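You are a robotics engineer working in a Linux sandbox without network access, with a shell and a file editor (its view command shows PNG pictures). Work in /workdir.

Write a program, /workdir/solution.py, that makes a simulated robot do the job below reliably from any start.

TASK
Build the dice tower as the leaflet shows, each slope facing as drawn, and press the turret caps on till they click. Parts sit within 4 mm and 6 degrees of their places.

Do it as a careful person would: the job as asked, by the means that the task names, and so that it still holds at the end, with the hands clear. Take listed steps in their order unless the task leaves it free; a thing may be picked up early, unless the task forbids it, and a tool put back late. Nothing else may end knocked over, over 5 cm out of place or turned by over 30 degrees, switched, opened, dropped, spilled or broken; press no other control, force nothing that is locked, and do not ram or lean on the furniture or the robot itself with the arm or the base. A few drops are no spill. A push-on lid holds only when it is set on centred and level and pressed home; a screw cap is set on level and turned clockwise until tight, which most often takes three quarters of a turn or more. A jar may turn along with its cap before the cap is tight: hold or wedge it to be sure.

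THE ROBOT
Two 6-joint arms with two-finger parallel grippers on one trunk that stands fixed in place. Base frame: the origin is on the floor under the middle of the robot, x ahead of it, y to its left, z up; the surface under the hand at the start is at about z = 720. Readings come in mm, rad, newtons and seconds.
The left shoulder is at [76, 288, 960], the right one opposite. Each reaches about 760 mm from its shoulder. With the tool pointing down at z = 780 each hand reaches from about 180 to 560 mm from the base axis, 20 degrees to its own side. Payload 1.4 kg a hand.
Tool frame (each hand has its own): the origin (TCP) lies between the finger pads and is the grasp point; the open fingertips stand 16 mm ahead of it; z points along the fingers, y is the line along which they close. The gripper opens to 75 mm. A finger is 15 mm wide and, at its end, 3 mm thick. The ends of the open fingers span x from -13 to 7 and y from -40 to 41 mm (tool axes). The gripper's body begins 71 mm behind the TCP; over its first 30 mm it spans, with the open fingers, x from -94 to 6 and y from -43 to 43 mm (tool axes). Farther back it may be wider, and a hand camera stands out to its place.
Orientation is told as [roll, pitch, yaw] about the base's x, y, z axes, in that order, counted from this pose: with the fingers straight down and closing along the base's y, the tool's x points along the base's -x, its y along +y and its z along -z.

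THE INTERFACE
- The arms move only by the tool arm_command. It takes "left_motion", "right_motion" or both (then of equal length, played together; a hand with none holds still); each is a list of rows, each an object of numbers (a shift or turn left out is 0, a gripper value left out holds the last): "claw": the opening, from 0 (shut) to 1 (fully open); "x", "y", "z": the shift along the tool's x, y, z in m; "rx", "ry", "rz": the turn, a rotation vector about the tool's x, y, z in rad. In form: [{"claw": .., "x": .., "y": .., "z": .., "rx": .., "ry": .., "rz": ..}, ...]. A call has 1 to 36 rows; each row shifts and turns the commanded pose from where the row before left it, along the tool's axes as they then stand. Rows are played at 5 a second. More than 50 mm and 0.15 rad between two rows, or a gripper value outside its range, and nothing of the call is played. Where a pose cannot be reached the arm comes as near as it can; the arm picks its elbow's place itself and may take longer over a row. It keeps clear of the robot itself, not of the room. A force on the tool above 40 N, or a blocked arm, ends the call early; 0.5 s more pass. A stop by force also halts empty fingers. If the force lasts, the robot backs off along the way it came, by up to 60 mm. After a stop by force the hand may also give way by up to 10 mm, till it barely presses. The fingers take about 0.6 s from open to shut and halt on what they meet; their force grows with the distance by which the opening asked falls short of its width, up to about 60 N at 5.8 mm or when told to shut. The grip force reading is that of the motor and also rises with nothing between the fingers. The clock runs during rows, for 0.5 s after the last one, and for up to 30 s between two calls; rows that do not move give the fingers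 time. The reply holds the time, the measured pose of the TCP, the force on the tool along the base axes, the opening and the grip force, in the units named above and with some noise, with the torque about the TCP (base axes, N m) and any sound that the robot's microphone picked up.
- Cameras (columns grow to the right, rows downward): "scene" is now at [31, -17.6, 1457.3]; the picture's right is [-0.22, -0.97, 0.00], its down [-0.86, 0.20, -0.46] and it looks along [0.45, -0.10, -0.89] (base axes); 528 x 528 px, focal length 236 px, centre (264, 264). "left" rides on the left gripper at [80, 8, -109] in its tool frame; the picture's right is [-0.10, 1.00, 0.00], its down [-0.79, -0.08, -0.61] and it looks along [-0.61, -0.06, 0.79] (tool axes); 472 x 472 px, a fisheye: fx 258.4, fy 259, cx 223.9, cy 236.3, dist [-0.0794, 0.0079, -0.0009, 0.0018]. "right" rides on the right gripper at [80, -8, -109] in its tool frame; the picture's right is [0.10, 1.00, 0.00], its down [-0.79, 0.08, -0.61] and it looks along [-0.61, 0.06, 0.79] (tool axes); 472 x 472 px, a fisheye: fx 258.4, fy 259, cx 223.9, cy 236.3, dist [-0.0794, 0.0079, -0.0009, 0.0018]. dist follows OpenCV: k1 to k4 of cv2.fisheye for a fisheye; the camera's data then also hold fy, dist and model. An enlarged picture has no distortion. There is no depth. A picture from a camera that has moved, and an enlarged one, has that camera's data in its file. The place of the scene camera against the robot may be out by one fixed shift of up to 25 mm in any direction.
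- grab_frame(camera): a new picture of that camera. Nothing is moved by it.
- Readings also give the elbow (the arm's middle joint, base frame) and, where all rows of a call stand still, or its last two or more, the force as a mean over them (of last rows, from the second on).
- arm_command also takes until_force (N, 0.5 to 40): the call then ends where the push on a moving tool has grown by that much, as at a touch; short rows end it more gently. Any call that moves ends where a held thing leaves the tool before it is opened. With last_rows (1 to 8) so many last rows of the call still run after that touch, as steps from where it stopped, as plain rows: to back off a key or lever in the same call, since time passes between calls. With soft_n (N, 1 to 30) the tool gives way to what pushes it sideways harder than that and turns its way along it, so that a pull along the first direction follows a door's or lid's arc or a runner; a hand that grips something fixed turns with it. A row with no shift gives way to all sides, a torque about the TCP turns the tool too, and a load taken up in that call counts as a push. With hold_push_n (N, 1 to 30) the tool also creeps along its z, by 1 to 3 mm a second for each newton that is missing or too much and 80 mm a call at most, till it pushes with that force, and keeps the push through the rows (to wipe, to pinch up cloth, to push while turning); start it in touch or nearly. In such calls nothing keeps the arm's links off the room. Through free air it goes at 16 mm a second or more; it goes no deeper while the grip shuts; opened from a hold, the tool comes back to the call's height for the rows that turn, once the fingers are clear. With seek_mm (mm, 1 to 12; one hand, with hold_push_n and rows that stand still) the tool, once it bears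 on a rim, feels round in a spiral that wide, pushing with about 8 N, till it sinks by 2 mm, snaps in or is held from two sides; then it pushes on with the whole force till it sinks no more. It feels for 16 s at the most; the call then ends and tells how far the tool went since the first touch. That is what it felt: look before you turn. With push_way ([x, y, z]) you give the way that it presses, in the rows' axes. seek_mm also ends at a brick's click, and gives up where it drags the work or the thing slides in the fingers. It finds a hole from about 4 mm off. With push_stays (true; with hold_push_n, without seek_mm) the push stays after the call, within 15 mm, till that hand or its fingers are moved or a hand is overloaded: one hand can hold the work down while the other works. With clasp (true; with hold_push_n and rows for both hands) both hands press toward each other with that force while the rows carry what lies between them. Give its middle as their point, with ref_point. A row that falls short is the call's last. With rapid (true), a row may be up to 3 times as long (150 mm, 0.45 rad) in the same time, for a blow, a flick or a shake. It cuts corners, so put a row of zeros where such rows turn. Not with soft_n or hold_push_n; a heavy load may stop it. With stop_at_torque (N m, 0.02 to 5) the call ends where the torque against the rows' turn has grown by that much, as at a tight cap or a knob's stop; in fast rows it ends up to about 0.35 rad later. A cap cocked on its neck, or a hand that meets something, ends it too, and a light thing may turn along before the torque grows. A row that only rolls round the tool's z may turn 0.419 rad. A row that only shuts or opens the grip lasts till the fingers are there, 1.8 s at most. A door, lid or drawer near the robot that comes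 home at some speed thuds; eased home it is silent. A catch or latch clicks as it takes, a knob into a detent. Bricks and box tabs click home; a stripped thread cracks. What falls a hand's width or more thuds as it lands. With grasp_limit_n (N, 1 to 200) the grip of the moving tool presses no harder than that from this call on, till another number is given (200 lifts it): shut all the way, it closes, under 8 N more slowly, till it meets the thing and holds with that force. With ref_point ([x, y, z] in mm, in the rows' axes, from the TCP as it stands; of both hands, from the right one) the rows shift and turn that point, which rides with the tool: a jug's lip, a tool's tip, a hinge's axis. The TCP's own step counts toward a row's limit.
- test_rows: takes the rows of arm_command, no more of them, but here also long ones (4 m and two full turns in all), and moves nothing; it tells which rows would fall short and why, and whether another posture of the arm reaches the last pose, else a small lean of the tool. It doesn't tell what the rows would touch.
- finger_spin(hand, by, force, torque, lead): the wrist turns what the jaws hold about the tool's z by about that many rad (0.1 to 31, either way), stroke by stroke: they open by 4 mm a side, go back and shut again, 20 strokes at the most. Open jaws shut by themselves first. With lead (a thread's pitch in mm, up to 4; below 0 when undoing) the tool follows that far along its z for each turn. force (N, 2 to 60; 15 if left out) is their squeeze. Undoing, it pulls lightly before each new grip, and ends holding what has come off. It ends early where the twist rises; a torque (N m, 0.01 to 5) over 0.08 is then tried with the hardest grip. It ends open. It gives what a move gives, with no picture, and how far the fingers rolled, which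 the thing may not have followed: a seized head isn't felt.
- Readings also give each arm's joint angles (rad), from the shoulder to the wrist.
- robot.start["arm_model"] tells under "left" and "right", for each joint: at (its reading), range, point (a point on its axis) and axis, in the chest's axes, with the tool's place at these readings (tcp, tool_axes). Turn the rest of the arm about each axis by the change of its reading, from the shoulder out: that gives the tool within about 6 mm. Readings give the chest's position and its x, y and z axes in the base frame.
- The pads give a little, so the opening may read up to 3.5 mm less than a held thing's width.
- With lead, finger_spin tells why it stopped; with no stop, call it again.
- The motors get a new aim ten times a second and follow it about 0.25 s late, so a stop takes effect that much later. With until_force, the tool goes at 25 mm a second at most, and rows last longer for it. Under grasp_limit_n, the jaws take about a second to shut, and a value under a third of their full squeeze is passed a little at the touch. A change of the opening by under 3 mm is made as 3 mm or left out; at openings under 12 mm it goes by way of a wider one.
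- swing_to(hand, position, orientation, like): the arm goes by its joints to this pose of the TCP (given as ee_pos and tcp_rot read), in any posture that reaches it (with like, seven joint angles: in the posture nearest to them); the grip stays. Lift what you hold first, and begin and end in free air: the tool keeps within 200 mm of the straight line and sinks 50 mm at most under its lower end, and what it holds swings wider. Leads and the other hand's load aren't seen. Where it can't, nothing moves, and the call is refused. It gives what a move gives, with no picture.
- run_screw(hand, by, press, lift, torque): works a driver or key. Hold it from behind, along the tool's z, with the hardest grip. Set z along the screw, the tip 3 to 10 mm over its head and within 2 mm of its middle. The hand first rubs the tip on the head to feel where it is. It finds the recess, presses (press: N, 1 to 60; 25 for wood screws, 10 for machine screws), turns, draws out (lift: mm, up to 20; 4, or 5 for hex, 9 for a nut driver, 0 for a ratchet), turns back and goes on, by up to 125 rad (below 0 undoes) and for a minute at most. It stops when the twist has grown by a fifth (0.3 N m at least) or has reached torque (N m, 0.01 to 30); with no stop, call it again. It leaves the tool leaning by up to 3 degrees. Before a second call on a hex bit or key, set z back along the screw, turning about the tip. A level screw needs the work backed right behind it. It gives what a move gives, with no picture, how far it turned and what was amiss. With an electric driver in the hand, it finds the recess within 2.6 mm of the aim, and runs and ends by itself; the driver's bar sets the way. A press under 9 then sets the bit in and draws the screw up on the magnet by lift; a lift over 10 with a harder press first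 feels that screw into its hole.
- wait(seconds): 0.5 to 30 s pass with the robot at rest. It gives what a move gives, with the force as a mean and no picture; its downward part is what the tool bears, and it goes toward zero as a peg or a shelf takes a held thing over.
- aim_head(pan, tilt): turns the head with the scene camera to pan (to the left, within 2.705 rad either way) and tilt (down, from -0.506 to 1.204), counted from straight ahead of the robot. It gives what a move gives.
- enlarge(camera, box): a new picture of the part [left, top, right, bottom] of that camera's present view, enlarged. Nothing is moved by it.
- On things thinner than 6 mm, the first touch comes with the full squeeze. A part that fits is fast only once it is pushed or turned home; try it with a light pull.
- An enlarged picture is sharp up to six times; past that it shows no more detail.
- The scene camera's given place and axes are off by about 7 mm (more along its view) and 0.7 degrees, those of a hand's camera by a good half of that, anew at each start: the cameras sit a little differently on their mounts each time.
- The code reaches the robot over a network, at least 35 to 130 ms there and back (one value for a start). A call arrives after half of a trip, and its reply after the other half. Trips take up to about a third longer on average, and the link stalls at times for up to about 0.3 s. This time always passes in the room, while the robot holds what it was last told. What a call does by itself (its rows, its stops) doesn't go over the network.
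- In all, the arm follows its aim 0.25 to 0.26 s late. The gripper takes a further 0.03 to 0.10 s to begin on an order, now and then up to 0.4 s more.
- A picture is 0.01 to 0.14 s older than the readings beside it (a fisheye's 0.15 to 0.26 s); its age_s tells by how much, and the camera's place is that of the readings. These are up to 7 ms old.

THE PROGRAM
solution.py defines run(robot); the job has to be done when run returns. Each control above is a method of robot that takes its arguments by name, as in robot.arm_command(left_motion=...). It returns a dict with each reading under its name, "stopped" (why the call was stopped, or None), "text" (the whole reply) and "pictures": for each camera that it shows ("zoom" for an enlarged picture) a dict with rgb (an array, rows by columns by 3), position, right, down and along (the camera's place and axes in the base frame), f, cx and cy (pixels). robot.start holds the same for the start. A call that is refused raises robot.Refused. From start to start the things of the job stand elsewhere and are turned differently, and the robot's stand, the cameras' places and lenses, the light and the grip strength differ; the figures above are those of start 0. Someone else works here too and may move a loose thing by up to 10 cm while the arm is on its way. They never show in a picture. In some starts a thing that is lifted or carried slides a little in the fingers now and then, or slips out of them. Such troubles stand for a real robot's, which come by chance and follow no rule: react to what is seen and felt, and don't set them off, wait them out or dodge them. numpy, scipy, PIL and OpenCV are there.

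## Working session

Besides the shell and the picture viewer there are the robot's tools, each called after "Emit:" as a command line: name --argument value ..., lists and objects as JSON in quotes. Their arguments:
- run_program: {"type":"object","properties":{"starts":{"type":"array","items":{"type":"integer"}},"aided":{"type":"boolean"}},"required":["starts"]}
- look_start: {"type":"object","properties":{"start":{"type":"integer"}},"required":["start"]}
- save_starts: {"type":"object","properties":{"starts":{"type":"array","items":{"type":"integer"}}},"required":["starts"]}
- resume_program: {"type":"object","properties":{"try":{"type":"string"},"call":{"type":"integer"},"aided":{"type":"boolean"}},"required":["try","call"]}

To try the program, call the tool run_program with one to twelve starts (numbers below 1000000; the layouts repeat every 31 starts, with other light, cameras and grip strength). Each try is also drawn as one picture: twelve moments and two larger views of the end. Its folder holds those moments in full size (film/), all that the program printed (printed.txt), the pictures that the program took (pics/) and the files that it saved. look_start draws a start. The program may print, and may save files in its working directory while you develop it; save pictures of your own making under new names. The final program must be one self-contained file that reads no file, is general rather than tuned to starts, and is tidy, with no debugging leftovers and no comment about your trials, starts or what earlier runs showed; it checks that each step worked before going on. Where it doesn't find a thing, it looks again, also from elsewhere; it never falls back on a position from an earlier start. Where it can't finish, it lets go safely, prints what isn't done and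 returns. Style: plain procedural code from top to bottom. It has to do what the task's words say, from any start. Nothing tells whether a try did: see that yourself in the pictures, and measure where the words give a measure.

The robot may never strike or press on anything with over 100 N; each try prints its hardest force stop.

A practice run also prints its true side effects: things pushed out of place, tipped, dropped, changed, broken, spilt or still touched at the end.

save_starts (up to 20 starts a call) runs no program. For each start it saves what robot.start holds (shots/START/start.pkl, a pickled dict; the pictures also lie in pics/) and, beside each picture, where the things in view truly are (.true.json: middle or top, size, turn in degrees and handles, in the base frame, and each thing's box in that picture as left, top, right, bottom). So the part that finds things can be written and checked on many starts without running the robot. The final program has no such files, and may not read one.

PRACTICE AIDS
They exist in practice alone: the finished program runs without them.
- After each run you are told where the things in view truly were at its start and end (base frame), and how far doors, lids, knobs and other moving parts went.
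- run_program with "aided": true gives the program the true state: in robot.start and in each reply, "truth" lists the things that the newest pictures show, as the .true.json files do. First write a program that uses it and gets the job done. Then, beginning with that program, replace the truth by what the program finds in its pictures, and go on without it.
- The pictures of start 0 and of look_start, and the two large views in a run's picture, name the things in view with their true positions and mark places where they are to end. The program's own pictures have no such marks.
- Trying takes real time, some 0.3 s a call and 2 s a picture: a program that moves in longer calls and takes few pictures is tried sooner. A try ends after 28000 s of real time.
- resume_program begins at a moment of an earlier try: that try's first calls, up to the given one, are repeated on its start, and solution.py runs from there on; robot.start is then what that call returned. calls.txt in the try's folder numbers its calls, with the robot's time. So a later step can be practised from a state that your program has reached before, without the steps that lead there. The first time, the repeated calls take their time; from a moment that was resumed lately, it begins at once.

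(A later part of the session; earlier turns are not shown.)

```bash
cd /workdir && cat src/2_vision.py src/3_find.py
```

```text
# ---------------------------------------------------------------- fitting models to pictures

def link(pose, mm=0.0, degrees=0.0):
    """A pose that a fit may change, with its doubt along and about its own axes."""
    return Record(pose=pose.copy(), doubt=np.r_[np.ones(3) * mm, np.radians(np.ones(3) * degrees)])


def hinge(pose, point, mm, degrees):
    """A chain for a pose that is in doubt about a given point, in the axes that the pose is given in."""
    return [link(shift(*point), mm, degrees), link(shift(*-np.asarray(point)) @ pose)]


def chained(chain):
    T = np.eye(4)
    for part in chain:
        T = T @ part.pose
    return T


def body(shape, chain):
    return Record(model=shape, chain=chain)


def camera_pose(picture):
    u, _, v = np.linalg.svd(np.array([picture["right"], picture["down"], picture["along"]]).T)
    T = shift(*picture["position"])
    T[:3, :3] = u @ v
    return T


def as_view(picture, chain):
    light = cv2.GaussianBlur(picture["rgb"].astype(np.float32) ** 1.5 / 16, (0, 0), 0.7)
    return Record(rgb=picture["rgb"], light=light, chain=chain, far=None, f=picture["f"],
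                  centre=np.array([picture["cx"], picture["cy"]]) - 0.5, size=np.array(light.shape[1::-1]))


def pixels(view, points):
    """Where points, given in the camera's frame, lie in an enlarged picture."""
    return view.centre + view.f * points[..., :2] / np.maximum(points[..., 2:], 1e-3)


def hidden(solids, eyes, points):
    """Which of the points have one of the solids between them and the eye. A solid around the eye doesn't count."""
    hit = np.zeros(len(points), bool)
    reach, ray = length(eyes - points), unit(eyes - points)
    for piece in solids:
        middle = piece.points.mean(0)
        radius = length(piece.points - middle).max()
        ahead = ((middle - points) * ray).sum(1)
        i = np.flatnonzero(~hit & (length(middle - points) ** 2 - ahead ** 2 < radius ** 2) & (ahead > -radius))
        if len(i):
            rate = ray[i] @ piece.planes[:, :3].T
            t = -(points[i] @ piece.planes[:, :3].T + piece.planes[:, 3] + 0.15) / np.where(np.abs(rate) < 1e-9, 1e-9, rate)
            enter, leave = np.where(rate <= -1e-9, t, 0).max(1), np.where(rate > -1e-9, t, 1e9).min(1)
            hit[i] = (np.maximum(enter, 0) < leave) & (leave < reach[i])
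    return hit


def facing_edges(shape, eyes):
    ray = unit(eyes[..., None, :] - shape.edges)
    left, right = (ray * shape.left).sum(-1), (ray * shape.right).sum(-1)
    across = np.abs((ray * shape.along).sum(-1)) < 0.985
    return np.where(shape.smooth, left * right < 0, np.maximum(left, right) > 0.02) & across


def in_sight(view, thing, points, i, screens):
    """Those of the thing's points, numbered i, that lie in the picture with nothing in front of them."""
    pose, camera = chained(thing.chain), chained(view.chain)
    u = pixels(view, moved(inverse(camera) @ pose, points[i]))
    i = i[((u > 4) & (u < view.size - 5)).all(1)]
    for screen in screens:
        if len(i):
            into = inverse(chained(screen.chain))
            i = i[~hidden(screen.model.solids, moved(into, camera[:3, 3]), moved(into @ pose, points[i]))]
    return i


def seen_edges(view, thing, screens):
    eye = moved(inverse(chained(thing.chain)), chained(view.chain)[:3, 3])
    return in_sight(view, thing, thing.model.edges, np.flatnonzero(facing_edges(thing.model, eye)), screens)


def trace(view, thing, i):
    """Edge points in the picture: pixels, normals, places before the camera, and pixels along the normal per mm."""
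    into = inverse(chained(view.chain)) @ chained(thing.chain)
    places = moved(into, thing.model.edges[i])
    u = pixels(view, places)
    slope = np.stack([pixels(view, places + 0.01 * axis) - u for axis in np.eye(3)], -1) * 100
    way = unit(np.einsum("nij,nj->ni", slope, thing.model.along[i] @ into[:3, :3].T))
    normal = np.c_[-way[:, 1], way[:, 0]]
    return u, normal, places, np.einsum("nij,ni->nj", slope, normal)


def nearest_edge(view, u, normal, reach):
    """How many pixels along its normal each point is from a step in colour, and how strong that is."""
    offsets = np.arange(-2 * reach - 1, 2 * reach + 2) * 0.5
    strip = 0
    for aside in (-1.5, 0, 1.5):
        p = ((u + aside * normal[:, ::-1] * (1, -1))[:, None] + normal[:, None] * offsets[:, None]).astype(np.float32)
        strip = strip + cv2.remap(view.light, p[..., 0], p[..., 1], cv2.INTER_LINEAR, borderMode=cv2.BORDER_REPLICATE)
    step = length((strip[:, 2:] - strip[:, :-2]) / (strip.mean(1, keepdims=True) + 60))
    peak = (step[:, 1:-1] >= step[:, :-2]) & (step[:, 1:-1] > step[:, 2:])
    k = np.argmax(peak * np.sqrt(np.minimum(step[:, 1:-1], 0.25)) * np.exp(-(offsets[2:-2] / reach) ** 2), axis=1)
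    row = np.arange(len(u))
    a, b, c = step[row, k], step[row, k + 1], step[row, k + 2]
    return offsets[k + 2] + 0.25 * np.clip((a - c) / np.minimum(a - 2 * b + c, -1e-6), -1, 1), b * peak[row, k]


def fit(views, bodies, screens=(), reaches=(6, 4, 3, 3, 2, 2)):
    """Moves all links in doubt till model edges lie on picture edges, and notes on each body how well they do."""
    chains = [item.chain for item in [*views, *bodies]]
    links = list({id(part): part for chain in chains for part in chain if part.doubt.any()}.values())
    column = {id(part): 6 * k for k, part in enumerate(links)}
    first = [inverse(part.pose) for part in links]
    prior = np.concatenate([1 / np.maximum(part.doubt, 1e-5) ** 2 for part in links])
    for thing in bodies:
        thing.agree, thing.count = 0.0, 0
    for number, reach in enumerate(reaches):
        if number in (0, len(reaches) // 2):
            pairs = [(view, k, seen_edges(view, thing, [*bodies, *screens])) for view in views for k, thing in enumerate(bodies)]
        found = []
        for view, k, i in pairs:
            if len(i):
                u, normal, places, gain = trace(view, bodies[k], i)
                camera = chained(view.chain)
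                places, gain, rows = moved(camera, places), gain @ camera[:3, :3].T, np.zeros((len(i), len(prior)))
                for sign, chain in ((1, bodies[k].chain), (-1, view.chain)):
                    for depth, part in enumerate(chain):
                        if id(part) in column:
                            frame = chained(chain[:depth + 1])
                            local, at = gain @ frame[:3, :3], column[id(part)]
                            rows[:, at:at + 6] += sign * np.c_[local, np.cross(moved(inverse(frame), places), local)]
                found.append((rows, *nearest_edge(view, u, normal, reach), np.full(len(i), k)))
        if not found:
            return
        rows, miss, strength, owner = map(np.concatenate, zip(*found))
        used = np.concatenate([to_step(before @ part.pose) for before, part in zip(first, links)])
        change = np.zeros(len(prior))
        for width in (0.6, 0.35, 0.25):
            weight = np.clip((strength - 0.015) / 0.08, 0, 1) / (1 + ((miss - rows @ change) / (width * reach)) ** 2) ** 2
            change = np.linalg.solve(rows.T @ (rows * weight[:, None]) + np.diag(prior), rows.T @ (weight * miss) - prior * used)
        for part in links:
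            part.pose = part.pose @ from_step(change[column[id(part)]:][:6])
    good = (np.abs(miss - rows @ change) < 0.9) & (strength > 0.03)
    for k, thing in enumerate(bodies):
        thing.count = (owner == k).sum()
        thing.agree = good[owner == k].sum() / max(thing.count, 1)


def edge_distances(view):
    """For each of eight directions, how far (in quarter pixels) every pixel is from an edge that runs that way."""
    if view.far is None:
        level = cv2.GaussianBlur(np.log(view.light + 20), (0, 0), 0.7)
        gx, gy = cv2.Sobel(level, cv2.CV_32F, 1, 0), cv2.Sobel(level, cv2.CV_32F, 0, 1)
        xx, xy, yy = (np.einsum("ijk,ijk->ij", a, b) for a, b in ((gx, gx), (gx, gy), (gy, gy)))
        way, size = 0.5 * np.arctan2(2 * xy, xx - yy), 125 * np.sqrt(xx + yy)
        edge = cv2.Canny((size * np.cos(way)).astype(np.int16), (size * np.sin(way)).astype(np.int16), 25, 45, L2gradient=True)
        rows, columns = np.nonzero(edge)
        view.far = np.empty((8, *edge.shape), np.uint8)
        for k in range(8):
            alike, free = np.cos(2 * way[rows, columns] - k * np.pi / 4) > 0.8, np.ones_like(edge)
            free[rows[alike], columns[alike]] = 0
            view.far[k] = np.minimum(cv2.distanceTransform(free, cv2.DIST_L2, 3) * 4, 255)
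    return view.far


def direction_number(normal):
    return np.round(np.arctan2(normal[..., 1], normal[..., 0]) * 8 / np.pi).astype(int) % 8


def edge_worth(width):
    return (1 / (1 + (np.arange(256) / 4 / width) ** 2)).astype(np.float32)


def search(views, bodies, loose, screens=(), count=3000):
    """Moves one link, anywhere within its doubt, to where the most model edges lie near picture edges."""
    dice, found = np.random.default_rng(0), []
    for (number, view), thing in product(enumerate(views), bodies):
        on_body, on_view = ([part is loose for part in item.chain] for item in (thing, view))
        i = seen_edges(view, thing, [*bodies, *screens]) if any(on_body) != any(on_view) else []
        if len(i):
            sign, chain = (1, thing.chain[:on_body.index(True) + 1]) if any(on_body) else (-1, view.chain[:on_view.index(True) + 1])
            u, normal, places, _ = trace(view, thing, i)
            into = inverse(chained(view.chain)) @ chained(chain)
            local = moved(inverse(into), places)
            motions = [*np.eye(3), *(np.cross(axis, local) for axis in np.eye(3))]
            slope = np.stack([pixels(view, moved(into, local + sign * 1e-4 * motion)) - u for motion in motions], -1) * 1e4
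            found.append((u, slope * loose.doubt, direction_number(normal), np.full(len(i), number)))
    if not found:
        return
    u, slope, direction, owner = map(np.concatenate, zip(*found))
    some = dice.permutation(len(u))[:240]
    u, slope, direction, owner = u[some], slope[some], direction[some], owner[some]

    def score(trials, width):
        total = 0
        for number, view in enumerate(views):
            i = owner == number
            p = (slope[i] @ trials.T + u[i, :, None] + 0.5).astype(np.int32).clip(0, view.size[:, None] - 1)
            total = total + edge_worth(width)[edge_distances(view)[direction[i, None], p[:, 1], p[:, 0]]].sum(0)
        return total / len(u) - 0.004 * (trials ** 2).sum(1)

    gain = np.einsum("nij,nik->jk", slope, slope) / len(u)
    trials = np.vstack([np.zeros(6), dice.normal(size=(count, 6))])
    for width in np.geomspace(max(np.sqrt(np.trace(gain)) / 5, 2), 1.2, 6):
        best = trials[np.argsort(-score(trials, width))[:count // 30]]
        jitter = np.linalg.cholesky(np.linalg.inv(gain / (0.6 * width) ** 2 + 6 * np.eye(6)))
        trials = np.vstack([best, np.repeat(best, 14, 0) + dice.normal(size=(14 * len(best), 6)) @ jitter.T])
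    loose.pose = loose.pose @ from_step(trials[score(trials, 1.2).argmax()] * loose.doubt)


# ---------------------------------------------------------------- finding things on the table

# Redness, yellowness and log brightness of each paint, and how far the first two may stray.
PAINTS = dict(brown=(0.15, 0.10, -0.6, 0.05), felt=(-0.17, 0.18, -0.8, 0.05), dowel=(0.05, 0.10, 0.5, 0.04),
              green=(-0.28, 0.29, -0.6, 0.08), pale=(0.02, 0.05, 0.3, 0.045), orange=(0.32, 0.18, -0.2, 0.06),
              wood=(0.22, 0.15, -0.6, 0.07), brick=(0.08, 0.13, 0.25, 0.04), red=(0.45, 0.06, -0.6, 0.07),
              glass=(-0.05, 0.02, 0.05, 0.05), grey=(-0.01, 0.01, -0.15, 0.035), yellow=(0.14, 0.30, -0.2, 0.06),
              blue=(-0.09, -0.24, -0.2, 0.09), table=(-0.01, 0.02, 0.0, 0.03), board=(0.09, 0.13, 0.3, 0.04),
              paper=(0.0, 0.01, 0.7, 0.03))
PAINT_NUMBER = {name: k for k, name in enumerate(PAINTS)}
UNSEEN = ("leaflet", "mast", "clutter")


def paint_likeness():
    """For each paint, how like it every one of 32 x 32 x 32 colours is."""
    r, g, b = (np.indices((32, 32, 32)).reshape(3, -1) * 8 + 9) / 94
    total = r + g + b
    return np.array([np.exp(-0.5 * (((r - g) / total - red) ** 2 + ((g - b) / total - yellow) ** 2) / stray ** 2
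                            - 0.5 * ((np.log(total / 3) - bright) / 0.9) ** 2)
                     for red, yellow, bright, stray in PAINTS.values()], np.float32)


LIKENESS = paint_likeness()


def colour_numbers(rgb):
    levels = rgb.astype(np.uint16) >> 3
    return levels[..., 0] << 10 | levels[..., 1] << 5 | levels[..., 2]


def likeness(view, points, paints):
    """How like the given paints the picture is where it shows these points of the room."""
    u = np.round(pixels(view, moved(inverse(chained(view.chain)), points))).astype(int).clip(0, view.size - 1)
    return LIKENESS[paints, colour_numbers(view.rgb[u[..., 1], u[..., 0]])]


def paint_numbers(names):
    return np.array([PAINT_NUMBER[name] for name in names], int)


def colour_match(views, thing, screens):
    """How well the faces of a fitted body have the colours that they should, from 0 to 1."""
    shape, pose, found = thing.model, chained(thing.chain), []
    for view in views:
        eye = moved(inverse(pose), chained(view.chain)[:3, 3])
        i = np.flatnonzero((unit(eye - shape.spots[:900]) * shape.normals[:900]).sum(1) > 0.15)
        i = in_sight(view, thing, shape.spots, i, [thing, *screens])
        found += list(likeness(view, moved(pose, shape.spots[i]), paint_numbers(shape.paints[i])))
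    return np.mean(np.minimum(np.array(found) * 2, 1)) if found else 0.0


def map_table(view):
    """Notes the outlines of the table and of the boards on it, and where the leaflet stands."""
    grid = np.stack(np.meshgrid(np.arange(170, 900, 4), np.arange(-700, 700, 4), [TABLE + 4], indexing="ij"), -1)[:, :, 0]
    u = np.round(pixels(view, moved(inverse(chained(view.chain)), grid))).astype(int).clip(0, view.size - 1)
    bright = view.rgb[u[..., 1], u[..., 0]].mean(-1)
    grey, wooden = (likeness(view, grid, PAINT_NUMBER[name]) for name in ("table", "board"))
    bright /= np.median(bright[grey > 0.3])

    def patches(mask, least):
        mask = cv2.morphologyEx(mask.astype(np.uint8), cv2.MORPH_OPEN, np.ones((3, 3), np.uint8))
        _, labels, stats, _ = cv2.connectedComponentsWithStats(mask, connectivity=4)
        return [grid[labels == k][:, :2].astype(np.float32) for k in np.flatnonzero(stats[:, 4] > least) if k]

    world.table = cv2.convexHull(np.vstack(patches((grey > 0.1) & (bright > 0.68) & (bright < 1.4), 800)))
    world.boards = [moved(rack.pose, list(product((-40, 240), (-120, 120), [0])))[:, :2] for rack in all_of("rack")]
    if world.boards:
        wooden_top = (wooden > 0.3) & (depth_inside(world.table, grid) > 0) & (depth_inside(world.boards[0], grid) < -90)
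        world.boards += [cv2.boxPoints(cv2.minAreaRect(patch)) for patch in patches(wooden_top, 800)]
    paper = patches((bright > 1.4) & (likeness(view, grid, PAINT_NUMBER["paper"]) > 0.1) & (grid[..., 0] > 600), 300)
    if paper:
        rim = cv2.convexHull(np.vstack(paper))[:, 0]
        sides = np.roll(rim, -1, 0) - rim
        k = sides[:, 1].argmin()
        pose = shift(*rim[k], TABLE) @ turn(Z, np.arctan2(sides[k, 0], -sides[k, 1]))
        local = moved(inverse(pose), np.c_[np.vstack(paper), np.zeros(sum(map(len, paper)))])
        foot = local[local[:, 0] < 30, 1]
        pose = pose @ shift(0, (foot.min() + foot.max()) / 2)
        world.things = [thing for thing in world.things if thing.kind != "leaflet"] + [new_thing("leaflet", pose)]


def new_thing(kind, pose):
    """step and seat: the step that has built a part in, and where it sits on the base; rise: how far it has to be
    lifted to be free; racked: whether it stands in the rack; sure: whether its pose is known well enough to take it;
    home: where it was last taken from; failures: the names of the arms that have had trouble with it."""
    return Record(kind=kind, pose=pose, step=None, seat=None, rise=KINDS[kind].rise, racked=False, sure=True, home=pose,
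                  failures=[])


def all_of(kind):
    return [thing for thing in world.things if thing.kind == kind]


def depth_inside(polygon, points):
    """How far inside a convex outline the points are; outside it is below zero."""
    sides = ConvexHull(polygon.reshape(-1, 2)).equations
    return -(points[..., :2] @ sides[:, :2].T + sides[:, 2]).max(-1)


def ground(points, inset=0):
    """The height of the table or board under the points, with the boards taken as smaller by an inset."""
    on_board = np.zeros(np.shape(points)[:-1], bool)
    for board in world.boards:
        on_board |= depth_inside(board, points) > inset
    return TABLE + BOARD * on_board


def resting(kind, rest):
    """The pose of a part that rests in this way with its middle over the origin. A rest's height leaves a gap under it."""
    shape = KINDS[kind].model
    x, y, _ = moved(rest, shape.middle)
    return shift(-x, -y, rest[2, 3] - moved(rest, shape.corners)[:, 2].min()) @ rest


def scan(view, kind, rest, places, step, screens):
    """Tries a resting part at each place with every heading; gives the best score and pose for each place."""
    shape, camera, lying = KINDS[kind].model, chained(view.chain), resting(kind, rest)
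    folds = KINDS[kind].folds if abs(rest[2, 2]) > 0.99 else 1
    count = int(np.ceil(6 * length(moved(lying, shape.corners)[:, :2]).max() / step / folds))
    poses = turn(Z, np.arange(count) * 2 * np.pi / folds / count) @ lying
    centre = places.mean(0)
    eyes = moved(inverse(shift(*centre) @ poses), camera[:3, 3])

    def template(points, facing, most):
        order = np.random.default_rng(0).permutation(len(points))
        i = order[np.argsort(~facing[:, order], axis=1, kind="stable")[:, :most]]
        room = moved(poses, points[i]) + centre
        clear = np.take_along_axis(facing, i, 1).ravel() & ~hidden(shape.solids, eyes.repeat(i.shape[1], 0), points[i].reshape(-1, 3))
        for screen in screens:
            into = inverse(chained(screen.chain))
            clear &= ~hidden(screen.model.solids, moved(into, camera[:3, 3]), moved(into, room.reshape(-1, 3)))
        clear = clear.reshape(i.shape)
        return i, moved(inverse(camera), room).astype(np.float32), (clear / np.maximum(clear.sum(1, keepdims=True), most / 3))

    def lookup(points, offsets):
        p = points[None] + offsets[:, None, None]
        scale = np.float32(view.f) / p[..., 2]
        return [(p[..., k] * scale + np.float32(view.centre[k] + 0.5)).astype(np.int32).clip(0, view.size[k] - 1) for k in (1, 0)]

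    i, edges, edge_share = template(shape.edges, facing_edges(shape, eyes), 110)
    way = pixels(view, edges + shape.along[i] @ np.swapaxes(poses[:, :3, :3], 1, 2) @ camera[:3, :3]) - pixels(view, edges)
    direction = direction_number(way[..., ::-1] * (-1, 1))
    facing = (unit(eyes[:, None] - shape.spots[:300]) * shape.normals[:300]).sum(-1) > 0.15
    j, spots, spot_share = template(shape.spots[:300], facing, 40)
    paints, worth = paint_numbers(shape.paints[:300])[j], edge_worth(0.45 * step * view.f / length(camera[:3, 3] - centre))
    scores = []
    for offsets in np.array_split(((places - centre) @ camera[:3, :3]).astype(np.float32), len(places) * count // 3000 + 1):
        row, column = lookup(edges, offsets)
        lines = (worth[edge_distances(view)[direction, row, column]] * edge_share).sum(-1)
        row, column = lookup(spots, offsets)
        colours = (np.minimum(2 * LIKENESS[paints, colour_numbers(view.rgb[row, column])], 1) * spot_share).sum(-1)
        scores.append(lines * (0.15 + colours))
    scores = np.vstack(scores)
    return scores.max(1), poses[scores.argmax(1)]


def candidates(view, kind, rest, places, step, screens, most):
    """The best separate poses for a resting part among those places that show its paint nearby."""
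    shape, lying = KINDS[kind].model, resting(kind, rest)
    spots = moved(spins(4) @ lying, shape.spots[shape.paints == KINDS[kind].paint][:10]).reshape(-1, 3)
    places = places[(likeness(view, places[:, None] + spots, PAINT_NUMBER[KINDS[kind].paint]) > 0.3).mean(1) > 0.2]
    cells, found = np.floor(places[:, :2] / 130), []
    for cell in np.unique(cells, axis=0):
        some = places[(cells == cell).all(1)]
        scores, poses = scan(view, kind, rest, some, step, screens)
        found += [(scores[k], shift(*some[k]) @ poses[k], some[k]) for k in np.argsort(-scores)[:60]]
    best = []
    for score, pose, place in sorted(found, key=lambda item: -item[0]):
        if len(best) < most and all(length(place - other) > 2.2 * step for _, _, other in best):
            best.append((score, pose, place))
    return [(score, pose) for score, pose, _ in best]


def untwisted(kind, pose, before):
    """The turn of a round part about its own axis cannot be seen, so it is left as it was before."""
    return pose @ turn(Z, -to_step(inverse(before) @ pose)[5]) if KINDS[kind].folds > 4 else pose


def refine(views, kind, pose, mm, degrees, screens=()):
    """Fits one part near a pose; gives the fitted pose, and how well its edges and its colours agree, from 0 to 1."""
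    shape = KINDS[kind].model
    part = body(shape, hinge(pose, moved(pose, shape.middle), mm, degrees))
    search(views, [part], part.chain[0], screens)
    fit(views, [part], screens, (4, 3, 2, 2))
    return untwisted(kind, chained(part.chain), pose), part.agree * min(part.count / 25, 1), colour_match(views, part, screens)


def near(kind, a, b, mm, degrees):
    """Whether two poses of a part are within so many mm and degrees, counting turns that look the same as none."""
    middle = KINDS[kind].model.middle
    angle = min(length(to_step(inverse(a @ spin) @ b)[3:]) for spin in spins(KINDS[kind].folds))
    if KINDS[kind].folds > 4:
        angle = np.arccos(min(a[:3, 2] @ b[:3, 2], 1))
    return length(moved(a, middle) - moved(b, middle)) < mm and np.degrees(angle) < degrees


def overlap(kind, pose, things):
    """The share of a part that would lie within one of the things."""
    spots = moved(pose, KINDS[kind].model.spots[:150])
    return max([np.mean(box_distances(spots, thing.pose, KINDS[thing.kind].model.boxes) < 1.5) for thing in things], default=0)


def box_distances(points, pose, boxes):
    local = moved(inverse(pose), points)[..., None, :]
    beyond = np.maximum(boxes[:, 0] - local, local - boxes[:, 1])
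    return (length(np.maximum(beyond, 0)) + np.minimum(beyond.max(-1), 0)).min(-1)


def as_screens(things):
    return [body(KINDS[thing.kind].model, [link(thing.pose)]) for thing in things if thing.kind not in UNSEEN]


def identify(views, kind, pose, mm, degrees, screens=(), colour_share=0.6, trust=0.0):
    """Like refine, but also tries the part turned in the ways that look much the same; gives a pose and its quality.

    Another turn has to be better by trust than the given one; with a trust of 1, none is tried.
    """
    fits = [refine(views, kind, pose, mm, degrees, screens)]
    fits += [refine(views, kind, fits[0][0] @ flip, 1.5, 1.5, screens) for flip in KINDS[kind].lookalikes if trust < 1]
    fits = [(pose, edges * (1 - colour_share + colour_share * colours)) for pose, edges, colours in fits]
    return max(fits, key=lambda item: item[1] + 0.06 * (item[0][2, 2] > 0.9) + trust * (item is fits[0]))


def levelled(kind, pose, most=0.22):
    """The pose turned about the part's middle so that it lies as it would at rest, or None if that takes a wider turn."""
    if KINDS[kind].folds > 4:
        ups = [np.r_[unit(pose[2, :2]) * length(rest[2, :2]), rest[2, 2]] for rest in KINDS[kind].rests]
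    else:
        ups = [(rest @ spin)[2, :3] for rest in KINDS[kind].rests for spin in spins(KINDS[kind].folds)]
    up = pose[:3, :3] @ max(ups, key=lambda up: up @ pose[2, :3])
    middle, axis = moved(pose, KINDS[kind].model.middle), np.cross(up, UP)
    righting = from_step(np.r_[0, 0, 0, unit(axis) * np.arcsin(min(length(axis), 1))])
    return shift(*middle) @ righting @ shift(*-middle) @ pose if up[2] > np.cos(most) else None


def settled(kind, pose, mm=10):
    """The pose at which a part rests on the table or on a board, if one is within so many mm of the given pose."""
    level = levelled(kind, pose, min(mm / KINDS[kind].model.radius, 0.22))
    if level is None:
        return pose
    if KINDS[kind].folds > 4:
        level = level @ turn(Z, np.arctan2(level[2, 1], level[2, 0]))
    corners = moved(level, KINDS[kind].model.corners)
    drop = corners[:, 2].min() - ground(corners.mean(0))
    return shift(0, 0, -drop) @ level if abs(drop) < mm else pose


def find_parts(view, kind, wanted, rests, unsure=2.0, good=0.55):
    """Looks over the whole table for so many parts of a kind, besides the things that are known."""
    step = np.clip(KINDS[kind].model.radius / 14, 4, 9)
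    places = np.stack(np.meshgrid(np.arange(160, 810, step), np.arange(-680, 680, step), [0.0]), -1).reshape(-1, 3)
    places[:, 2] = ground(places)
    local = moved(inverse(chained(view.chain)), places)
    pictured = (np.abs(pixels(view, local) / view.size - 0.5) < 0.5).all(1) & (local[:, 2] > 2 * KINDS[kind].model.radius)
    places = places[pictured & (depth_inside(world.table, places) > -15)]
    for leaflet in all_of("leaflet"):
        places = places[box_distances(places + UP, leaflet.pose, KINDS["leaflet"].model.boxes) > 0]
    screens, found = as_screens(world.things), []
    tried = [item for rest in rests for item in candidates(view, kind, rest, places, step, screens, 3 * wanted + 2)]
    tried.sort(key=lambda item: -item[0])
    fitted = [identify([view], kind, pose, (0.55 * step, 0.55 * step, unsure), 3, screens)
              for score, pose in tried[:4 * wanted + min(2 * len(rests), 24)] if score > 0.5 * tried[0][0]]
    for pose, quality in sorted(fitted, key=lambda item: -item[1]):
        mirage = any(thing.kind == kind and near(kind, thing.pose, pose, 12, 12) for thing in world.mirages)
        if len(found) < wanted and quality > good and not mirage and overlap(kind, pose, world.things + found) < 0.25:
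            found.append(new_thing(kind, pose))
    return found


def take_stock(view, rack):
    """Notes the parts that stand in the rack, and tells the panels apart by their colours."""
    for kind, place in STOCK:
        part, others = new_thing(kind, rack.pose @ place), [new_thing(k, rack.pose @ p) for k, p in STOCK if p is not place]
        if kind in PANELS:
            part.kind = max(PANELS, key=lambda panel: colour_match(
                [view], body(KINDS[panel].model, [link(part.pose)]), as_screens(others)))
        part.racked = True
        world.things.append(part)
```

```bash
cd /workdir && cat src/6_look.py src/7_plan.py
```

```text
# ---------------------------------------------------------------- taking pictures

def enlarged(camera, pose, points, radius):
    """An enlarged picture of what lies within a radius of some points, from a camera at this pose."""
    lens, local = world.lenses[camera], moved(inverse(pose), np.atleast_2d(points))
    angles = np.arctan2(length(local[:, :2]), local[:, 2])
    spread = angles * np.polyval([*lens["dist"][::-1], 1], angles ** 2) if "dist" in lens else np.tan(angles)
    places = (lens["cx"], lens["cy"]) + lens["f"] * spread[:, None] * unit(local[:, :2])
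    margins, size = lens["f"] * radius / length(local)[:, None], len(lens["rgb"])
    low, high = (places - margins).min(0), (places + margins).max(0)
    half = int(np.clip((high - low).max() / 2, size / 12, size / 3))
    left, top = np.clip((low + high) / 2, half, size - half).astype(int) - half
    box = [int(left), int(top), int(left) + 2 * half, int(top) + 2 * half]
    return world.robot.enlarge(camera=camera, box=box)["pictures"]["zoom"]


def hand_view(arm, points, radius, mm=0.0, degrees=0.0):
    pose = hand_pose(arm) @ arm.mount
    return as_view(enlarged(arm.name, pose, points, radius), hinge(pose, np.atleast_2d(points).mean(0), mm, degrees))


def head_view(point, radius, mm=0.0, degrees=0.0):
    return as_view(enlarged("scene", world.head, point, radius), hinge(world.head, point, mm, degrees))


def overview():
    """The whole table in one picture, put together from six enlarged ones."""
    places = [np.array([x, y, TABLE + 20]) for x in (330, 640) for y in (400, 0, -400)]
    tiles = [enlarged("scene", world.head, place, 0.31 * length(place - world.head[:3, 3])) for place in places]
    corners = np.array([(-tile["cx"], -tile["cy"]) for tile in tiles])
    first = corners.min(0)
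    width, height = (corners.max(0) - first + len(tiles[0]["rgb"])).astype(int)
    rgb = np.zeros((height, width, 3), np.uint8)
    for tile, corner in zip(tiles, corners):
        scale = tiles[0]["f"] / tile["f"]
        place = np.c_[np.eye(2) * scale, (corner + 0.5) * scale - 0.5 - first]
        cv2.warpAffine(tile["rgb"], place, (int(width), int(height)), rgb, cv2.INTER_CUBIC, cv2.BORDER_TRANSPARENT)
    return as_view(dict(rgb=rgb, f=tiles[0]["f"], cx=-first[0], cy=-first[1]), [link(world.head)])


# ---------------------------------------------------------------- calibration

def find_mount(arm):
    """Finds where the camera sits on the hand, from its picture of the open fingers."""
    pose = hand_pose(arm)
    picture = enlarged(arm.name, pose @ arm.mount, moved(pose, (0, 0, -15)), 75)
    view = as_view(picture, [link(arm.mount, (3, 3, 7), 0.3)])
    fingers = as_screens(finger_things(np.eye(4), arm.gap))
    search([view], fingers, view.chain[0], count=6000)
    fit([view], fingers, reaches=(3, 3, 2, 2))
    arm.mount = chained(view.chain)


def sight_base(arm, base, doubt):
    """The joint readings and the base's pose before the hand's camera, or None if it doesn't show well."""
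    middle = moved(base.pose, (50, 0, 30))
    view = hand_view(arm, middle, 170)
    screens = as_screens([thing for thing in world.things if thing is not base] + finger_things(hand_pose(arm), arm.gap))
    part = body(KINDS["base"].model, hinge(base.pose, middle, 5 * doubt, doubt))
    search([view], [part], part.chain[0], screens, 9000)
    fit([view], [part], screens, (5, 4, 3, 3, 2, 2))
    return (arm, arm.reading, inverse(chained(view.chain)) @ chained(part.chain)) if part.agree > 0.55 else None


def calibrate(sightings, base, mounts):
    """Finds the joint offsets, camera mounts and place of the base that explain the sightings best."""
    first, about = base.pose, shift(50, 0, 30)
    doubts = np.r_[np.tile([*[0.025] * 6, 0.7, 0.7, 1.2, 0.007, 0.007, 0.007], 2), 25, 25, 0.03]

    def misfit(scaled):
        values = scaled * doubts
        for arm, mount, own in zip(world.arms, mounts, values[:24].reshape(2, 12)):
            arm.offsets, arm.mount = own[:6], mount @ from_step(own[6:])
        base.pose = shift(*first[:2, 3] + values[24:26], TABLE) @ turn(Z, heading(first) + values[26])
        errors = [to_step(inverse(base.pose @ about) @ tool_pose(arm, reading + arm.offsets) @ arm.mount @ seen @ about)
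                  for arm, reading, seen in sightings]
        return np.r_[(np.array(errors) / (0.7, 0.7, 0.7, 0.003, 0.003, 0.003)).ravel(), scaled]

    if np.abs(misfit(least_squares(misfit, np.zeros(len(doubts)), loss="soft_l1", f_scale=2.0).x)).max() > 9:
        raise Trouble("the sightings of the base do not agree")


def calibrate_arms(base):
    """Looks at the base from several postures of each arm, and learns from that where the hands truly are."""
    for arm in world.arms:
        find_mount(arm)
    mounts, sightings = [arm.mount for arm in world.arms], []
    for arm in world.arms:
        postures, _ = viewpoints(arm, moved(base.pose, (50, 0, 30)), 280, 420, obstacles(arm), 45)
        apart, seen = span(postures, joints_now(arm)).max() - span(postures, joints_now(arm)), 0
        for _ in range(10):
            posture = postures[apart.argmax()]
            apart = span(postures, posture) if not seen else np.minimum(apart, span(postures, posture))
            travel(arm, posture)
            sighting = sight_base(arm, base, 3 if not seen else 1.5)
            if sighting:
                sightings.append(sighting)
                calibrate(sightings, base, mounts)
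                seen += 1
            if seen == 6:
                break
        park(arm)
        if seen < 3:
            raise Trouble(f"the {arm.name} hand's camera does not find the base")


def calibrate_head(view, base, rack, base_as_seen):
    """Shifts the head's camera so that it sees the base where the hands have found it."""
    correction = shift(*base.pose[:2, 3], 0) @ turn(Z, heading(base.pose) - heading(base_as_seen)) @ shift(
        *-base_as_seen[:2, 3], TABLE - base_as_seen[2, 3])
    view.chain, rough = hinge(correction @ world.head, base.pose[:3, 3], 5, 0.8), correction @ rack.pose
    bodies = [body(KINDS["base"].model, [link(base.pose)]),
              body(KINDS["full_rack"].model, [link(shift(*rough[:2, 3], TABLE) @ turn(Z, heading(rough)), (8, 8, 0), (0, 0, 1.5))])]
    search([view], bodies[:1], view.chain[0])
    search([view], bodies[1:], bodies[1].chain[0])
    fit([view], bodies)
    if min(item.agree for item in bodies) < 0.45:
        raise Trouble("the head does not see the base and the rack where they were")
    world.head, rack.pose = chained(view.chain), chained(bodies[1].chain)
    view.chain = [link(world.head)]


# ---------------------------------------------------------------- planning grasps

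PAD = 8.0
ACROSS = {X: turn(Z, np.pi / 2), Y: np.eye(4), Z: turn(X, np.pi / 2)}


def hold(point, width, cost, across=ACROSS[Y], pad=PAD, tilts=range(0, 360, 10)):
    """A point of a part that may lie between the pads, pad ahead of the TCP, with the tool tilted by these degrees."""
    poses = shift(*point) @ across @ turn(Y, np.radians(tilts))[:, None] @ spins(2) @ shift(0, 0, -pad)
    return [Record(pose=pose, width=width, cost=cost) for pose in poses.reshape(-1, 4, 4)]


SLOPE_HOLDS = ([hold((x, 0, 26), 58, abs(x) / 60) for x in (-20, -10, 0, 10, 20)]
               + [hold((0, y, 28), 66, 3, ACROSS[X]) for y in (-23.5, 23.5)]
               + [hold((0, y, 22), 44, 3, ACROSS[Z]) for y in (-21, 21)])
PANEL_HOLDS = [hold((x, 0, z), 4, abs(x) / 50 + (z - 118) / 20) for x in (-20, 0, 20) for z in (118, 123, 127)]
HOLDS = dict(
    base=[hold((x, y, 20), 10, abs(x - 75) / 40) for x in (80, 110, 150) for y in (-57, 57)],
    ramp=SLOPE_HOLDS, chute=SLOPE_HOLDS, wall=PANEL_HOLDS, window=PANEL_HOLDS, gate=PANEL_HOLDS,
    post=([hold((0, 0, z), 18, (z - 120) / 40) for z in (120, 130, 138)]
          + [hold((2, 0, z), 18, 3 + (125 - z) / 30, pad=11) for z in (60, 125)]),
    crown=[hold((0, 52, z), 12, (z - 19) / 6) for z in (20, 22)],
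    cap=([hold((0, 0, z), 22, (z - 8.5) / 6, pad=10.5, tilts=range(35, 330, 5)) for z in (8.5, 10.5)]
         + [hold((0, 0, 15.2), 30.5, 5, ACROSS[Z], 11, np.arange(0, 30, 2.5))]
         + [hold((0, 0, 8), 24, 7, turn(X, askew), 10.5, range(40, 330, 10)) for askew in (-0.27, 0.27)]),
    fence=[hold((x, 0, 24), 6, abs(x) / 50) for x in (-20, 0, 20)])
# How a part may be set down on its way, to be taken anew.
STAGES = dict(base=[UPRIGHT], ramp=[UPRIGHT, *SIDEWAYS], chute=[UPRIGHT, *SIDEWAYS], post=[PRONE], crown=[UPRIGHT],
              cap=[UPRIGHT, PRONE])


def grasps_of(kind):
    """The grasps in which the hand keeps clear of the part: the tool's pose in the part's frame, a width and a cost."""
    grasps = []
    for grasp in sum(HOLDS[kind], []):
        balls = hand_balls(grasp.width + 2)
        room = box_distances(moved(grasp.pose, balls[:, :3]), np.eye(4), KINDS[kind].model.boxes) - balls[:, 3]
        if kind == "cap" or room.min() > 0.5:
            grasps.append(grasp)
    return grasps


def place_at(pose, rise, aside=(0, 0), lean=1.25, cost=0.0, step=None):
    """Where a part may lie. It comes down from rise above it, which it may reach from aside; lean limits the tool."""
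    return Record(pose=pose, rise=rise, aside=aside, lean=lean, cost=cost, step=step)


def seat_place(step, base_pose):
    rise = max(step.entries[0] + 25, KINDS[step.kind].rise)
    return place_at(base_pose @ step.seat, rise, base_pose[:2, :2] @ step.aside, step.lean, step=step)


def openings(width):
    """A narrow and a wide opening of the fingers for a thing of this width."""
    return min(max(width + 8, 13), OPEN), min(width + 20, OPEN)


def tool_poses(kind, place, grasps):
    """The tool's poses at a place, for each turn of the part that looks the same and each grasp."""
    return (place.pose @ spins(KINDS[kind].folds))[:, None] @ np.array([grasp.pose for grasp in grasps])


def grasp_costs(arm, kind, place, grasps):
    """How awkward each of those poses is for the arm; infinite where it cannot take them."""
    tools = tool_poses(kind, place, grasps)
    lean, askew = np.arccos(-tools[..., 2, 2].clip(-1, 1)), np.abs(tools[..., 2, 1])
    lowest = (tools[..., 2, :] @ HAND_OUTLINE.T).min(-1) - askew * [grasp.width / 2 + 7 for grasp in grasps]
    fit_for = (lean < place.lean) & (askew < (0.65 if kind != "cap" else 0.1)) & (lowest > ground(place.pose[:3, 3]))
    costs, extra = np.full(lean.shape, np.inf), 0
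    for above in (shift(), shift(*place.aside, place.rise)):
        joints = joints_for(arm, above @ tools[fit_for])
        spare = leeway(arm, joints)
        extra = extra + np.where(spare > 0.03, 3 * np.exp(-spare / 0.09) + 0.15 * np.nan_to_num(joints[:, 4]) ** 2, np.inf)
    costs[fit_for] = extra + (1.5 * (lean / place.lean) ** 2 + 6 * askew + [grasp.cost for grasp in grasps])[fit_for]
    return costs


def room_at(arm, kind, grasp, tool, rise, gap, things):
    """The least room that the open hand has in a grasp and on the way up from it."""
    heights = np.r_[0, 7, np.arange(15, rise, 15), rise]
    joints = joints_for(arm, np.array([lifted(tool, height) for height in heights]))
    itself = [new_thing(kind, tool @ inverse(grasp.pose))] if kind != "cap" else []
    if leeway(arm, joints).min() < 0 or clearance(arm, joints[:6], gap, itself).min() < 0.8:
        return -1.0
    return clearance(arm, joints, gap, things, floor=False).min()


def holder_of(part):
    return next((arm for arm in world.arms if arm.held is part), None)


def plan_hop(part, goals, stages):
    """The first hop of the easiest way to bring a part to one of the goals, perhaps by way of other places.

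    Gives the arm, the grasp, the tool's pose at the start, the place to go to and the tool's pose there; or None.
    """
    holder = holder_of(part)
    grasps = world.grasps[part.kind] + ([Record(pose=inverse(holder.grip), width=holder.gap, cost=0.0)] if holder else [])
    places = [place_at(part.pose, part.rise), *goals, *stages]
    things = [thing for thing in world.things if thing is not part]
    costs = np.array([[grasp_costs(arm, part.kind, place, grasps) for arm in world.arms] for place in places], np.float32)
    checked = np.zeros(costs.shape, bool)
    costs[0] += np.array([[[1.5 * part.failures.count(arm.name)]] for arm in world.arms])
    costs += world.dice.uniform(0, min(len(part.failures), 3) * 0.6, len(grasps))
    if holder:
        costs[0], checked[0] = np.inf, True
        costs[0, world.arms.index(holder), 0, -1] = 0
    easiest, tolls = costs.min(2), np.array([place.cost for place in places])
    for _ in range(1500):
        onward = [np.where([place in goals for place in places], tolls, np.inf)]
        carried = []
        for _ in range(4):
            carried.append((easiest + onward[-1][:, None, None]).min(0))
            onward.append((easiest + carried[-1]).min((1, 2)) + tolls + 4)
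        hops = int(np.argmin([costs_left[0] for costs_left in onward]))
        if not np.isfinite(onward[hops][0]):
            break
        visits, here = [], 0
        for left in range(hops - 1, -1, -1):
            a, g = np.unravel_index((easiest[here] + carried[left]).argmin(), easiest[here].shape)
            there = (easiest[:, a, g] + onward[left]).argmin()
            visits += [(p, a, costs[p, a, :, g].argmin(), g) for p in (here, there)]
            here = there
        tools = [tool_poses(part.kind, places[p], [grasps[g]])[s, 0] for p, _, s, g in visits]
        doubtful = [(visit, tool) for visit, tool in zip(visits, tools) if not checked[visit]]
        if not doubtful:
            return world.arms[visits[0][1]], grasps[visits[0][3]], tools[0], places[visits[1][0]], tools[1]
        for (p, a, s, g), tool in doubtful:
            room = room_at(world.arms[a], part.kind, grasps[g], tool, places[p].rise, grasps[g].width + 5, things)
            costs[p, a, s, g] += np.inf if room < 1.2 else 2.5 / (room - 0.7) + max(10 - room, 0) / 10 - 0.8
            checked[p, a, s, g], easiest[p, a, g] = True, costs[p, a, :, g].min()
    return None


def footprint(kind, poses):
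    shape = KINDS[kind].model
    return moved(poses, np.vstack([shape.edges[::len(shape.edges) // 60 + 1], shape.spots[:40]])) * (1, 1, 0)


def set_on_table(kind, poses):
    """Those of the poses at which a part rests level on the table or on a board, raised to that height."""
    rim = footprint(kind, poses)
    levels = np.array([ground(rim + (x, y, 0)) for x, y in product((-9, 9), (-9, 9))])
    poses = poses.copy()
    poses[:, 2, 3] += levels.max((0, 2))
    return poses[(np.ptp(levels, axis=(0, 2)) == 0) & (depth_inside(world.table, rim).min(1) > 25)]


def free_places(part, count, margin, rest=UPRIGHT):
    """Places where a part can rest, away from all else and from the building site."""
    dice, tries = world.dice, 1500
    poses = turn(Z, dice.uniform(-np.pi, np.pi, tries)) @ resting(part.kind, rest)
    poses[:, :2, 3] += dice.uniform((220, -450), (600, 520), (tries, 2))
    poses = set_on_table(part.kind, poses)
    rim = footprint(part.kind, poses) + (TABLE + 14) * UP
    room = distances(rim, [thing for thing in world.things if thing is not part], 100).min(1)
    if part.kind != "base":
        room = np.minimum(room, distances(rim, [new_thing("base", world.site)], 160).min(1) - 50)
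    return [place_at(poses[k], KINDS[part.kind].rise, cost=20 / room[k]) for k in np.flatnonzero(room > margin)[:count]]


def stages_for(part):
    """Places to set a part down on its way. Caps apart, one that stands upright is kept so."""
    rests = [rest for rest in STAGES.get(part.kind, []) if rest is UPRIGHT or part.kind == "cap" or part.pose[2, 2] < 0.9]
    return [place for rest in rests for place in free_places(part, 40, 25 if part.kind == "base" else 40, rest)]
```

```bash
cd /workdir && cat src/8_track.py
```

```text
# ---------------------------------------------------------------- keeping track of the parts

def the_base():
    return all_of("base")[0]


def built_in():
    return [thing for thing in world.things if thing.step]


def open_steps():
    return [step for step in STEPS if all(part.step is not step for part in built_in())]


def loose_parts():
    return [thing for thing in world.things
            if thing.kind in HOLDS and thing.kind != "base" and not thing.step and not holder_of(thing)]


def set_pose(part, pose):
    part.pose = pose
    if part.kind == "base":
        for thing in built_in():
            thing.pose = pose @ thing.seat


def middle_of(part):
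    return moved(part.pose, KINDS[part.kind].model.middle)


def marks_on(part):
    edges = KINDS[part.kind].model.edges
    return moved(part.pose, edges[::len(edges) // 40 + 1])


def screens_besides(*parts):
    things = world.things + [thing for arm in world.arms for thing in arm_things(arm)]
    return as_screens([thing for thing in things if thing not in parts])


def find_again(view, part, mm, degrees, good=0.55, trust=0.035):
    """Looks for a part near where it was, first as lying level, then a little farther off; tells whether it is there."""
    screens, tries = screens_besides(part), [(part.pose, mm, degrees, good), (part.pose, np.multiply(3, mm), 3 * degrees, good)]
    level = levelled(part.kind, part.pose)
    if level is not None and not part.racked:
        tries.insert(0, (level, mm, (0.6, 0.6, degrees), good + 0.1))
    for *doubts, enough in tries:
        pose, quality = identify([view], part.kind, *doubts, screens, 0.25, 1 if part.racked else trust)
        if quality > enough:
            set_pose(part, pose)
            return True
    return False


def look_at_part(arm, part, mm, degrees, trust=1.0):
    view = hand_view(arm, moved(part.pose, KINDS[part.kind].model.corners), 6 + 3 * np.max(mm))
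    return find_again(view, part, mm, degrees, trust=trust)


def watch(arm, part, marks, first_eye, postures=()):
    """Brings a hand to where its camera sees the marks on a part best, and from another side than a first eye does.

    postures: those that the other arm will take, of which the first is in the picture. Tells if there is such a place.
    """
    point, working = marks.mean(0), [arm_things(other(arm), joints) for joints in postures]
    options, eyes = viewpoints(arm, point, 190, 380, sum(working, obstacles(arm)), 50)
    if len(options):
        screens = [thing for thing in sum(working[:1], world.things) if thing is not part and thing.kind not in UNSEEN]
        worth = (share_in_sight(eyes, marks, screens) + 0.5 * length(np.cross(unit(eyes - point), unit(first_eye - point)))
                 - length(eyes - point) / 900 - span(options, joints_now(arm)) / 6000)
        travel(arm, options[worth.argmax()])
    return len(options) > 0


def look_closely(part):
    """Checks with a hand's camera a part whose pose is in doubt: it may lie nearer to the head or farther from it."""
    point, eye = middle_of(part), world.head[:3, 3]
    for arm in sorted(world.arms, key=lambda arm: length(point - arm.root[:3, 3])):
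        park(other(arm))
        if watch(arm, part, marks_on(part), eye):
            view, screens = hand_view(arm, point, KINDS[part.kind].model.radius + 45), screens_besides(part)
            fits = [identify([view], part.kind, shift(*unit(eye - point) * nearer) @ part.pose, 4, 5, screens, 0.25, 0.035)
                    for nearer in (0, 14, -14, 28, -28)]
            pose, quality = max(fits, key=lambda item: item[1])
            if quality > 0.55:
                part.pose, part.sure = pose, True
                return
    world.things.remove(part)
    world.mirages.append(part)
    raise Trouble(f"the {part.kind} is not where it seemed to be")


def search_for(view, kind, rests, good=0.55):
    """Looks for the parts of a kind that are not accounted for, resting in one of the given ways."""
    missing = sum(step.kind == kind for step in STEPS) - len(all_of(kind))
    for part in find_parts(view, kind, missing, rests, good=good) if missing > 0 else []:
        part.pose, part.sure = settled(kind, part.pose), False
        world.things.append(part)
        find_again(view, part, (3, 3, 0.5), 2)


def search_table(view):
    for kind in ("crown", "chute", "ramp", "cap", "post", "fence", "gate", "wall", "window"):
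        upright, *others = KINDS[kind].rests
        for rests in ([upright, *others],) if kind == "cap" else ([upright], others):
            search_for(view, kind, rests)


def hunt(kind):
    """Looks for a lost part that may lean or lie on something: with the head, then with the hands' cameras."""
    rests, known = KINDS[kind].rests, len(all_of(kind))
    rests = [lifted(rest, height) for rest in rests for height in (0, 12, 25)] + [
        turn(axis, angle) @ rest for rest in rests for axis in (X, Y) for angle in (-0.7, -0.3, 0.3, 0.7)]
    for arm in world.arms:
        park(arm)
    search_for(overview(), kind, rests, 0.5)
    for (x, y), arm in product(((480, 80), (330, 330), (560, 330), (260, 30)), world.arms):
        if len(all_of(kind)) > known:
            return
        park(other(arm))
        point = np.array([x, y * arm.side, TABLE])
        postures, eyes = viewpoints(arm, point, 300, 420, obstacles(arm), 50)
        if len(postures):
            travel(arm, postures[(unit(eyes - point)[:, 2] + world.dice.uniform(0, 0.3, len(eyes))).argmax()])
            search_for(hand_view(arm, point, 230), kind, rests, 0.5)
    if len(all_of(kind)) == known:
        world.mirages = []
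        raise Trouble(f"a {kind} is missing")


def find_tower(view):
    """Looks over the whole table for the base with all that has been built on it."""
    base, parts = the_base(), built_in()
    pieces = [solid(moved(part.seat, piece.points), piece.paint) for part in parts for piece in KINDS[part.kind].model.solids]
    KINDS["tower"] = kind_of(model(base_pieces() + pieces, 4.0), "brown")
    known = world.things
    world.things = [thing for thing in known if thing.kind in ("rack", "leaflet")]
    found = find_parts(view, "tower", 1, [UPRIGHT], 4)
    world.things = known
    if not found:
        raise Trouble("the base is not to be seen")
    set_pose(base, found[0].pose)


def survey():
    """With the arms out of the way, checks where everything is and looks for what has gone astray."""
    for arm in world.arms:
        park(arm)
    view = overview()
    if not holder_of(the_base()) and not find_again(view, the_base(), (3, 3, 1), 1):
        find_tower(view)
    for part in loose_parts():
        before, screens = part.pose, [thing for thing in world.things if thing is not part and thing.kind not in UNSEEN]
        if find_again(view, part, (3, 3, 1.5), 2.5, 0.5):
            if near(part.kind, before, part.pose, 7, 6):
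                part.pose = before
            else:
                part.sure = part.racked = False
        elif (part.failures or not part.racked) and share_in_sight(world.head[None, :3, 3], marks_on(part), screens)[0] > 0.6:
            world.things.remove(part)
    search_table(view)


def first_survey(tilt):
    """Finds the base and the rack, calibrates the arms and the cameras on them, and finds the loose parts."""
    for arm in world.arms:
        park(arm)
    world.things = all_of("mast")
    world.robot.aim_head(pan=0.0, tilt=tilt)
    note(world.robot.wait(seconds=0.5))
    world.head = camera_pose(world.robot.grab_frame(camera="scene")["pictures"]["scene"])
    view = overview()
    map_table(view)
    found = [part for kind in ("base", "full_rack") for part in find_parts(view, kind, 1, [UPRIGHT], 12)]
    if len(found) < 2:
        raise Trouble("the base and the rack are not to be seen")
    base, rack = found
    base_as_seen, clutter = base.pose, new_thing("clutter", shift(0, 0, TABLE))
    world.things += [base, rack, clutter]
    calibrate_arms(base)
    view = overview()
    calibrate_head(view, base, rack, base_as_seen)
    world.things.remove(clutter)
    rack.kind = "rack"
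    map_table(view)
    take_stock(view, rack)
    search_table(view)
    for part in loose_parts():
        part.sure = True


def get_bearings():
    for tilt in (1.0, 0.92, 1.08, 1.0):
        try:
            return first_survey(tilt)
        except (Trouble, ValueError) as trouble:
            print(f"Trying again: {trouble}.")
    raise Trouble("the parts are not to be seen")
```

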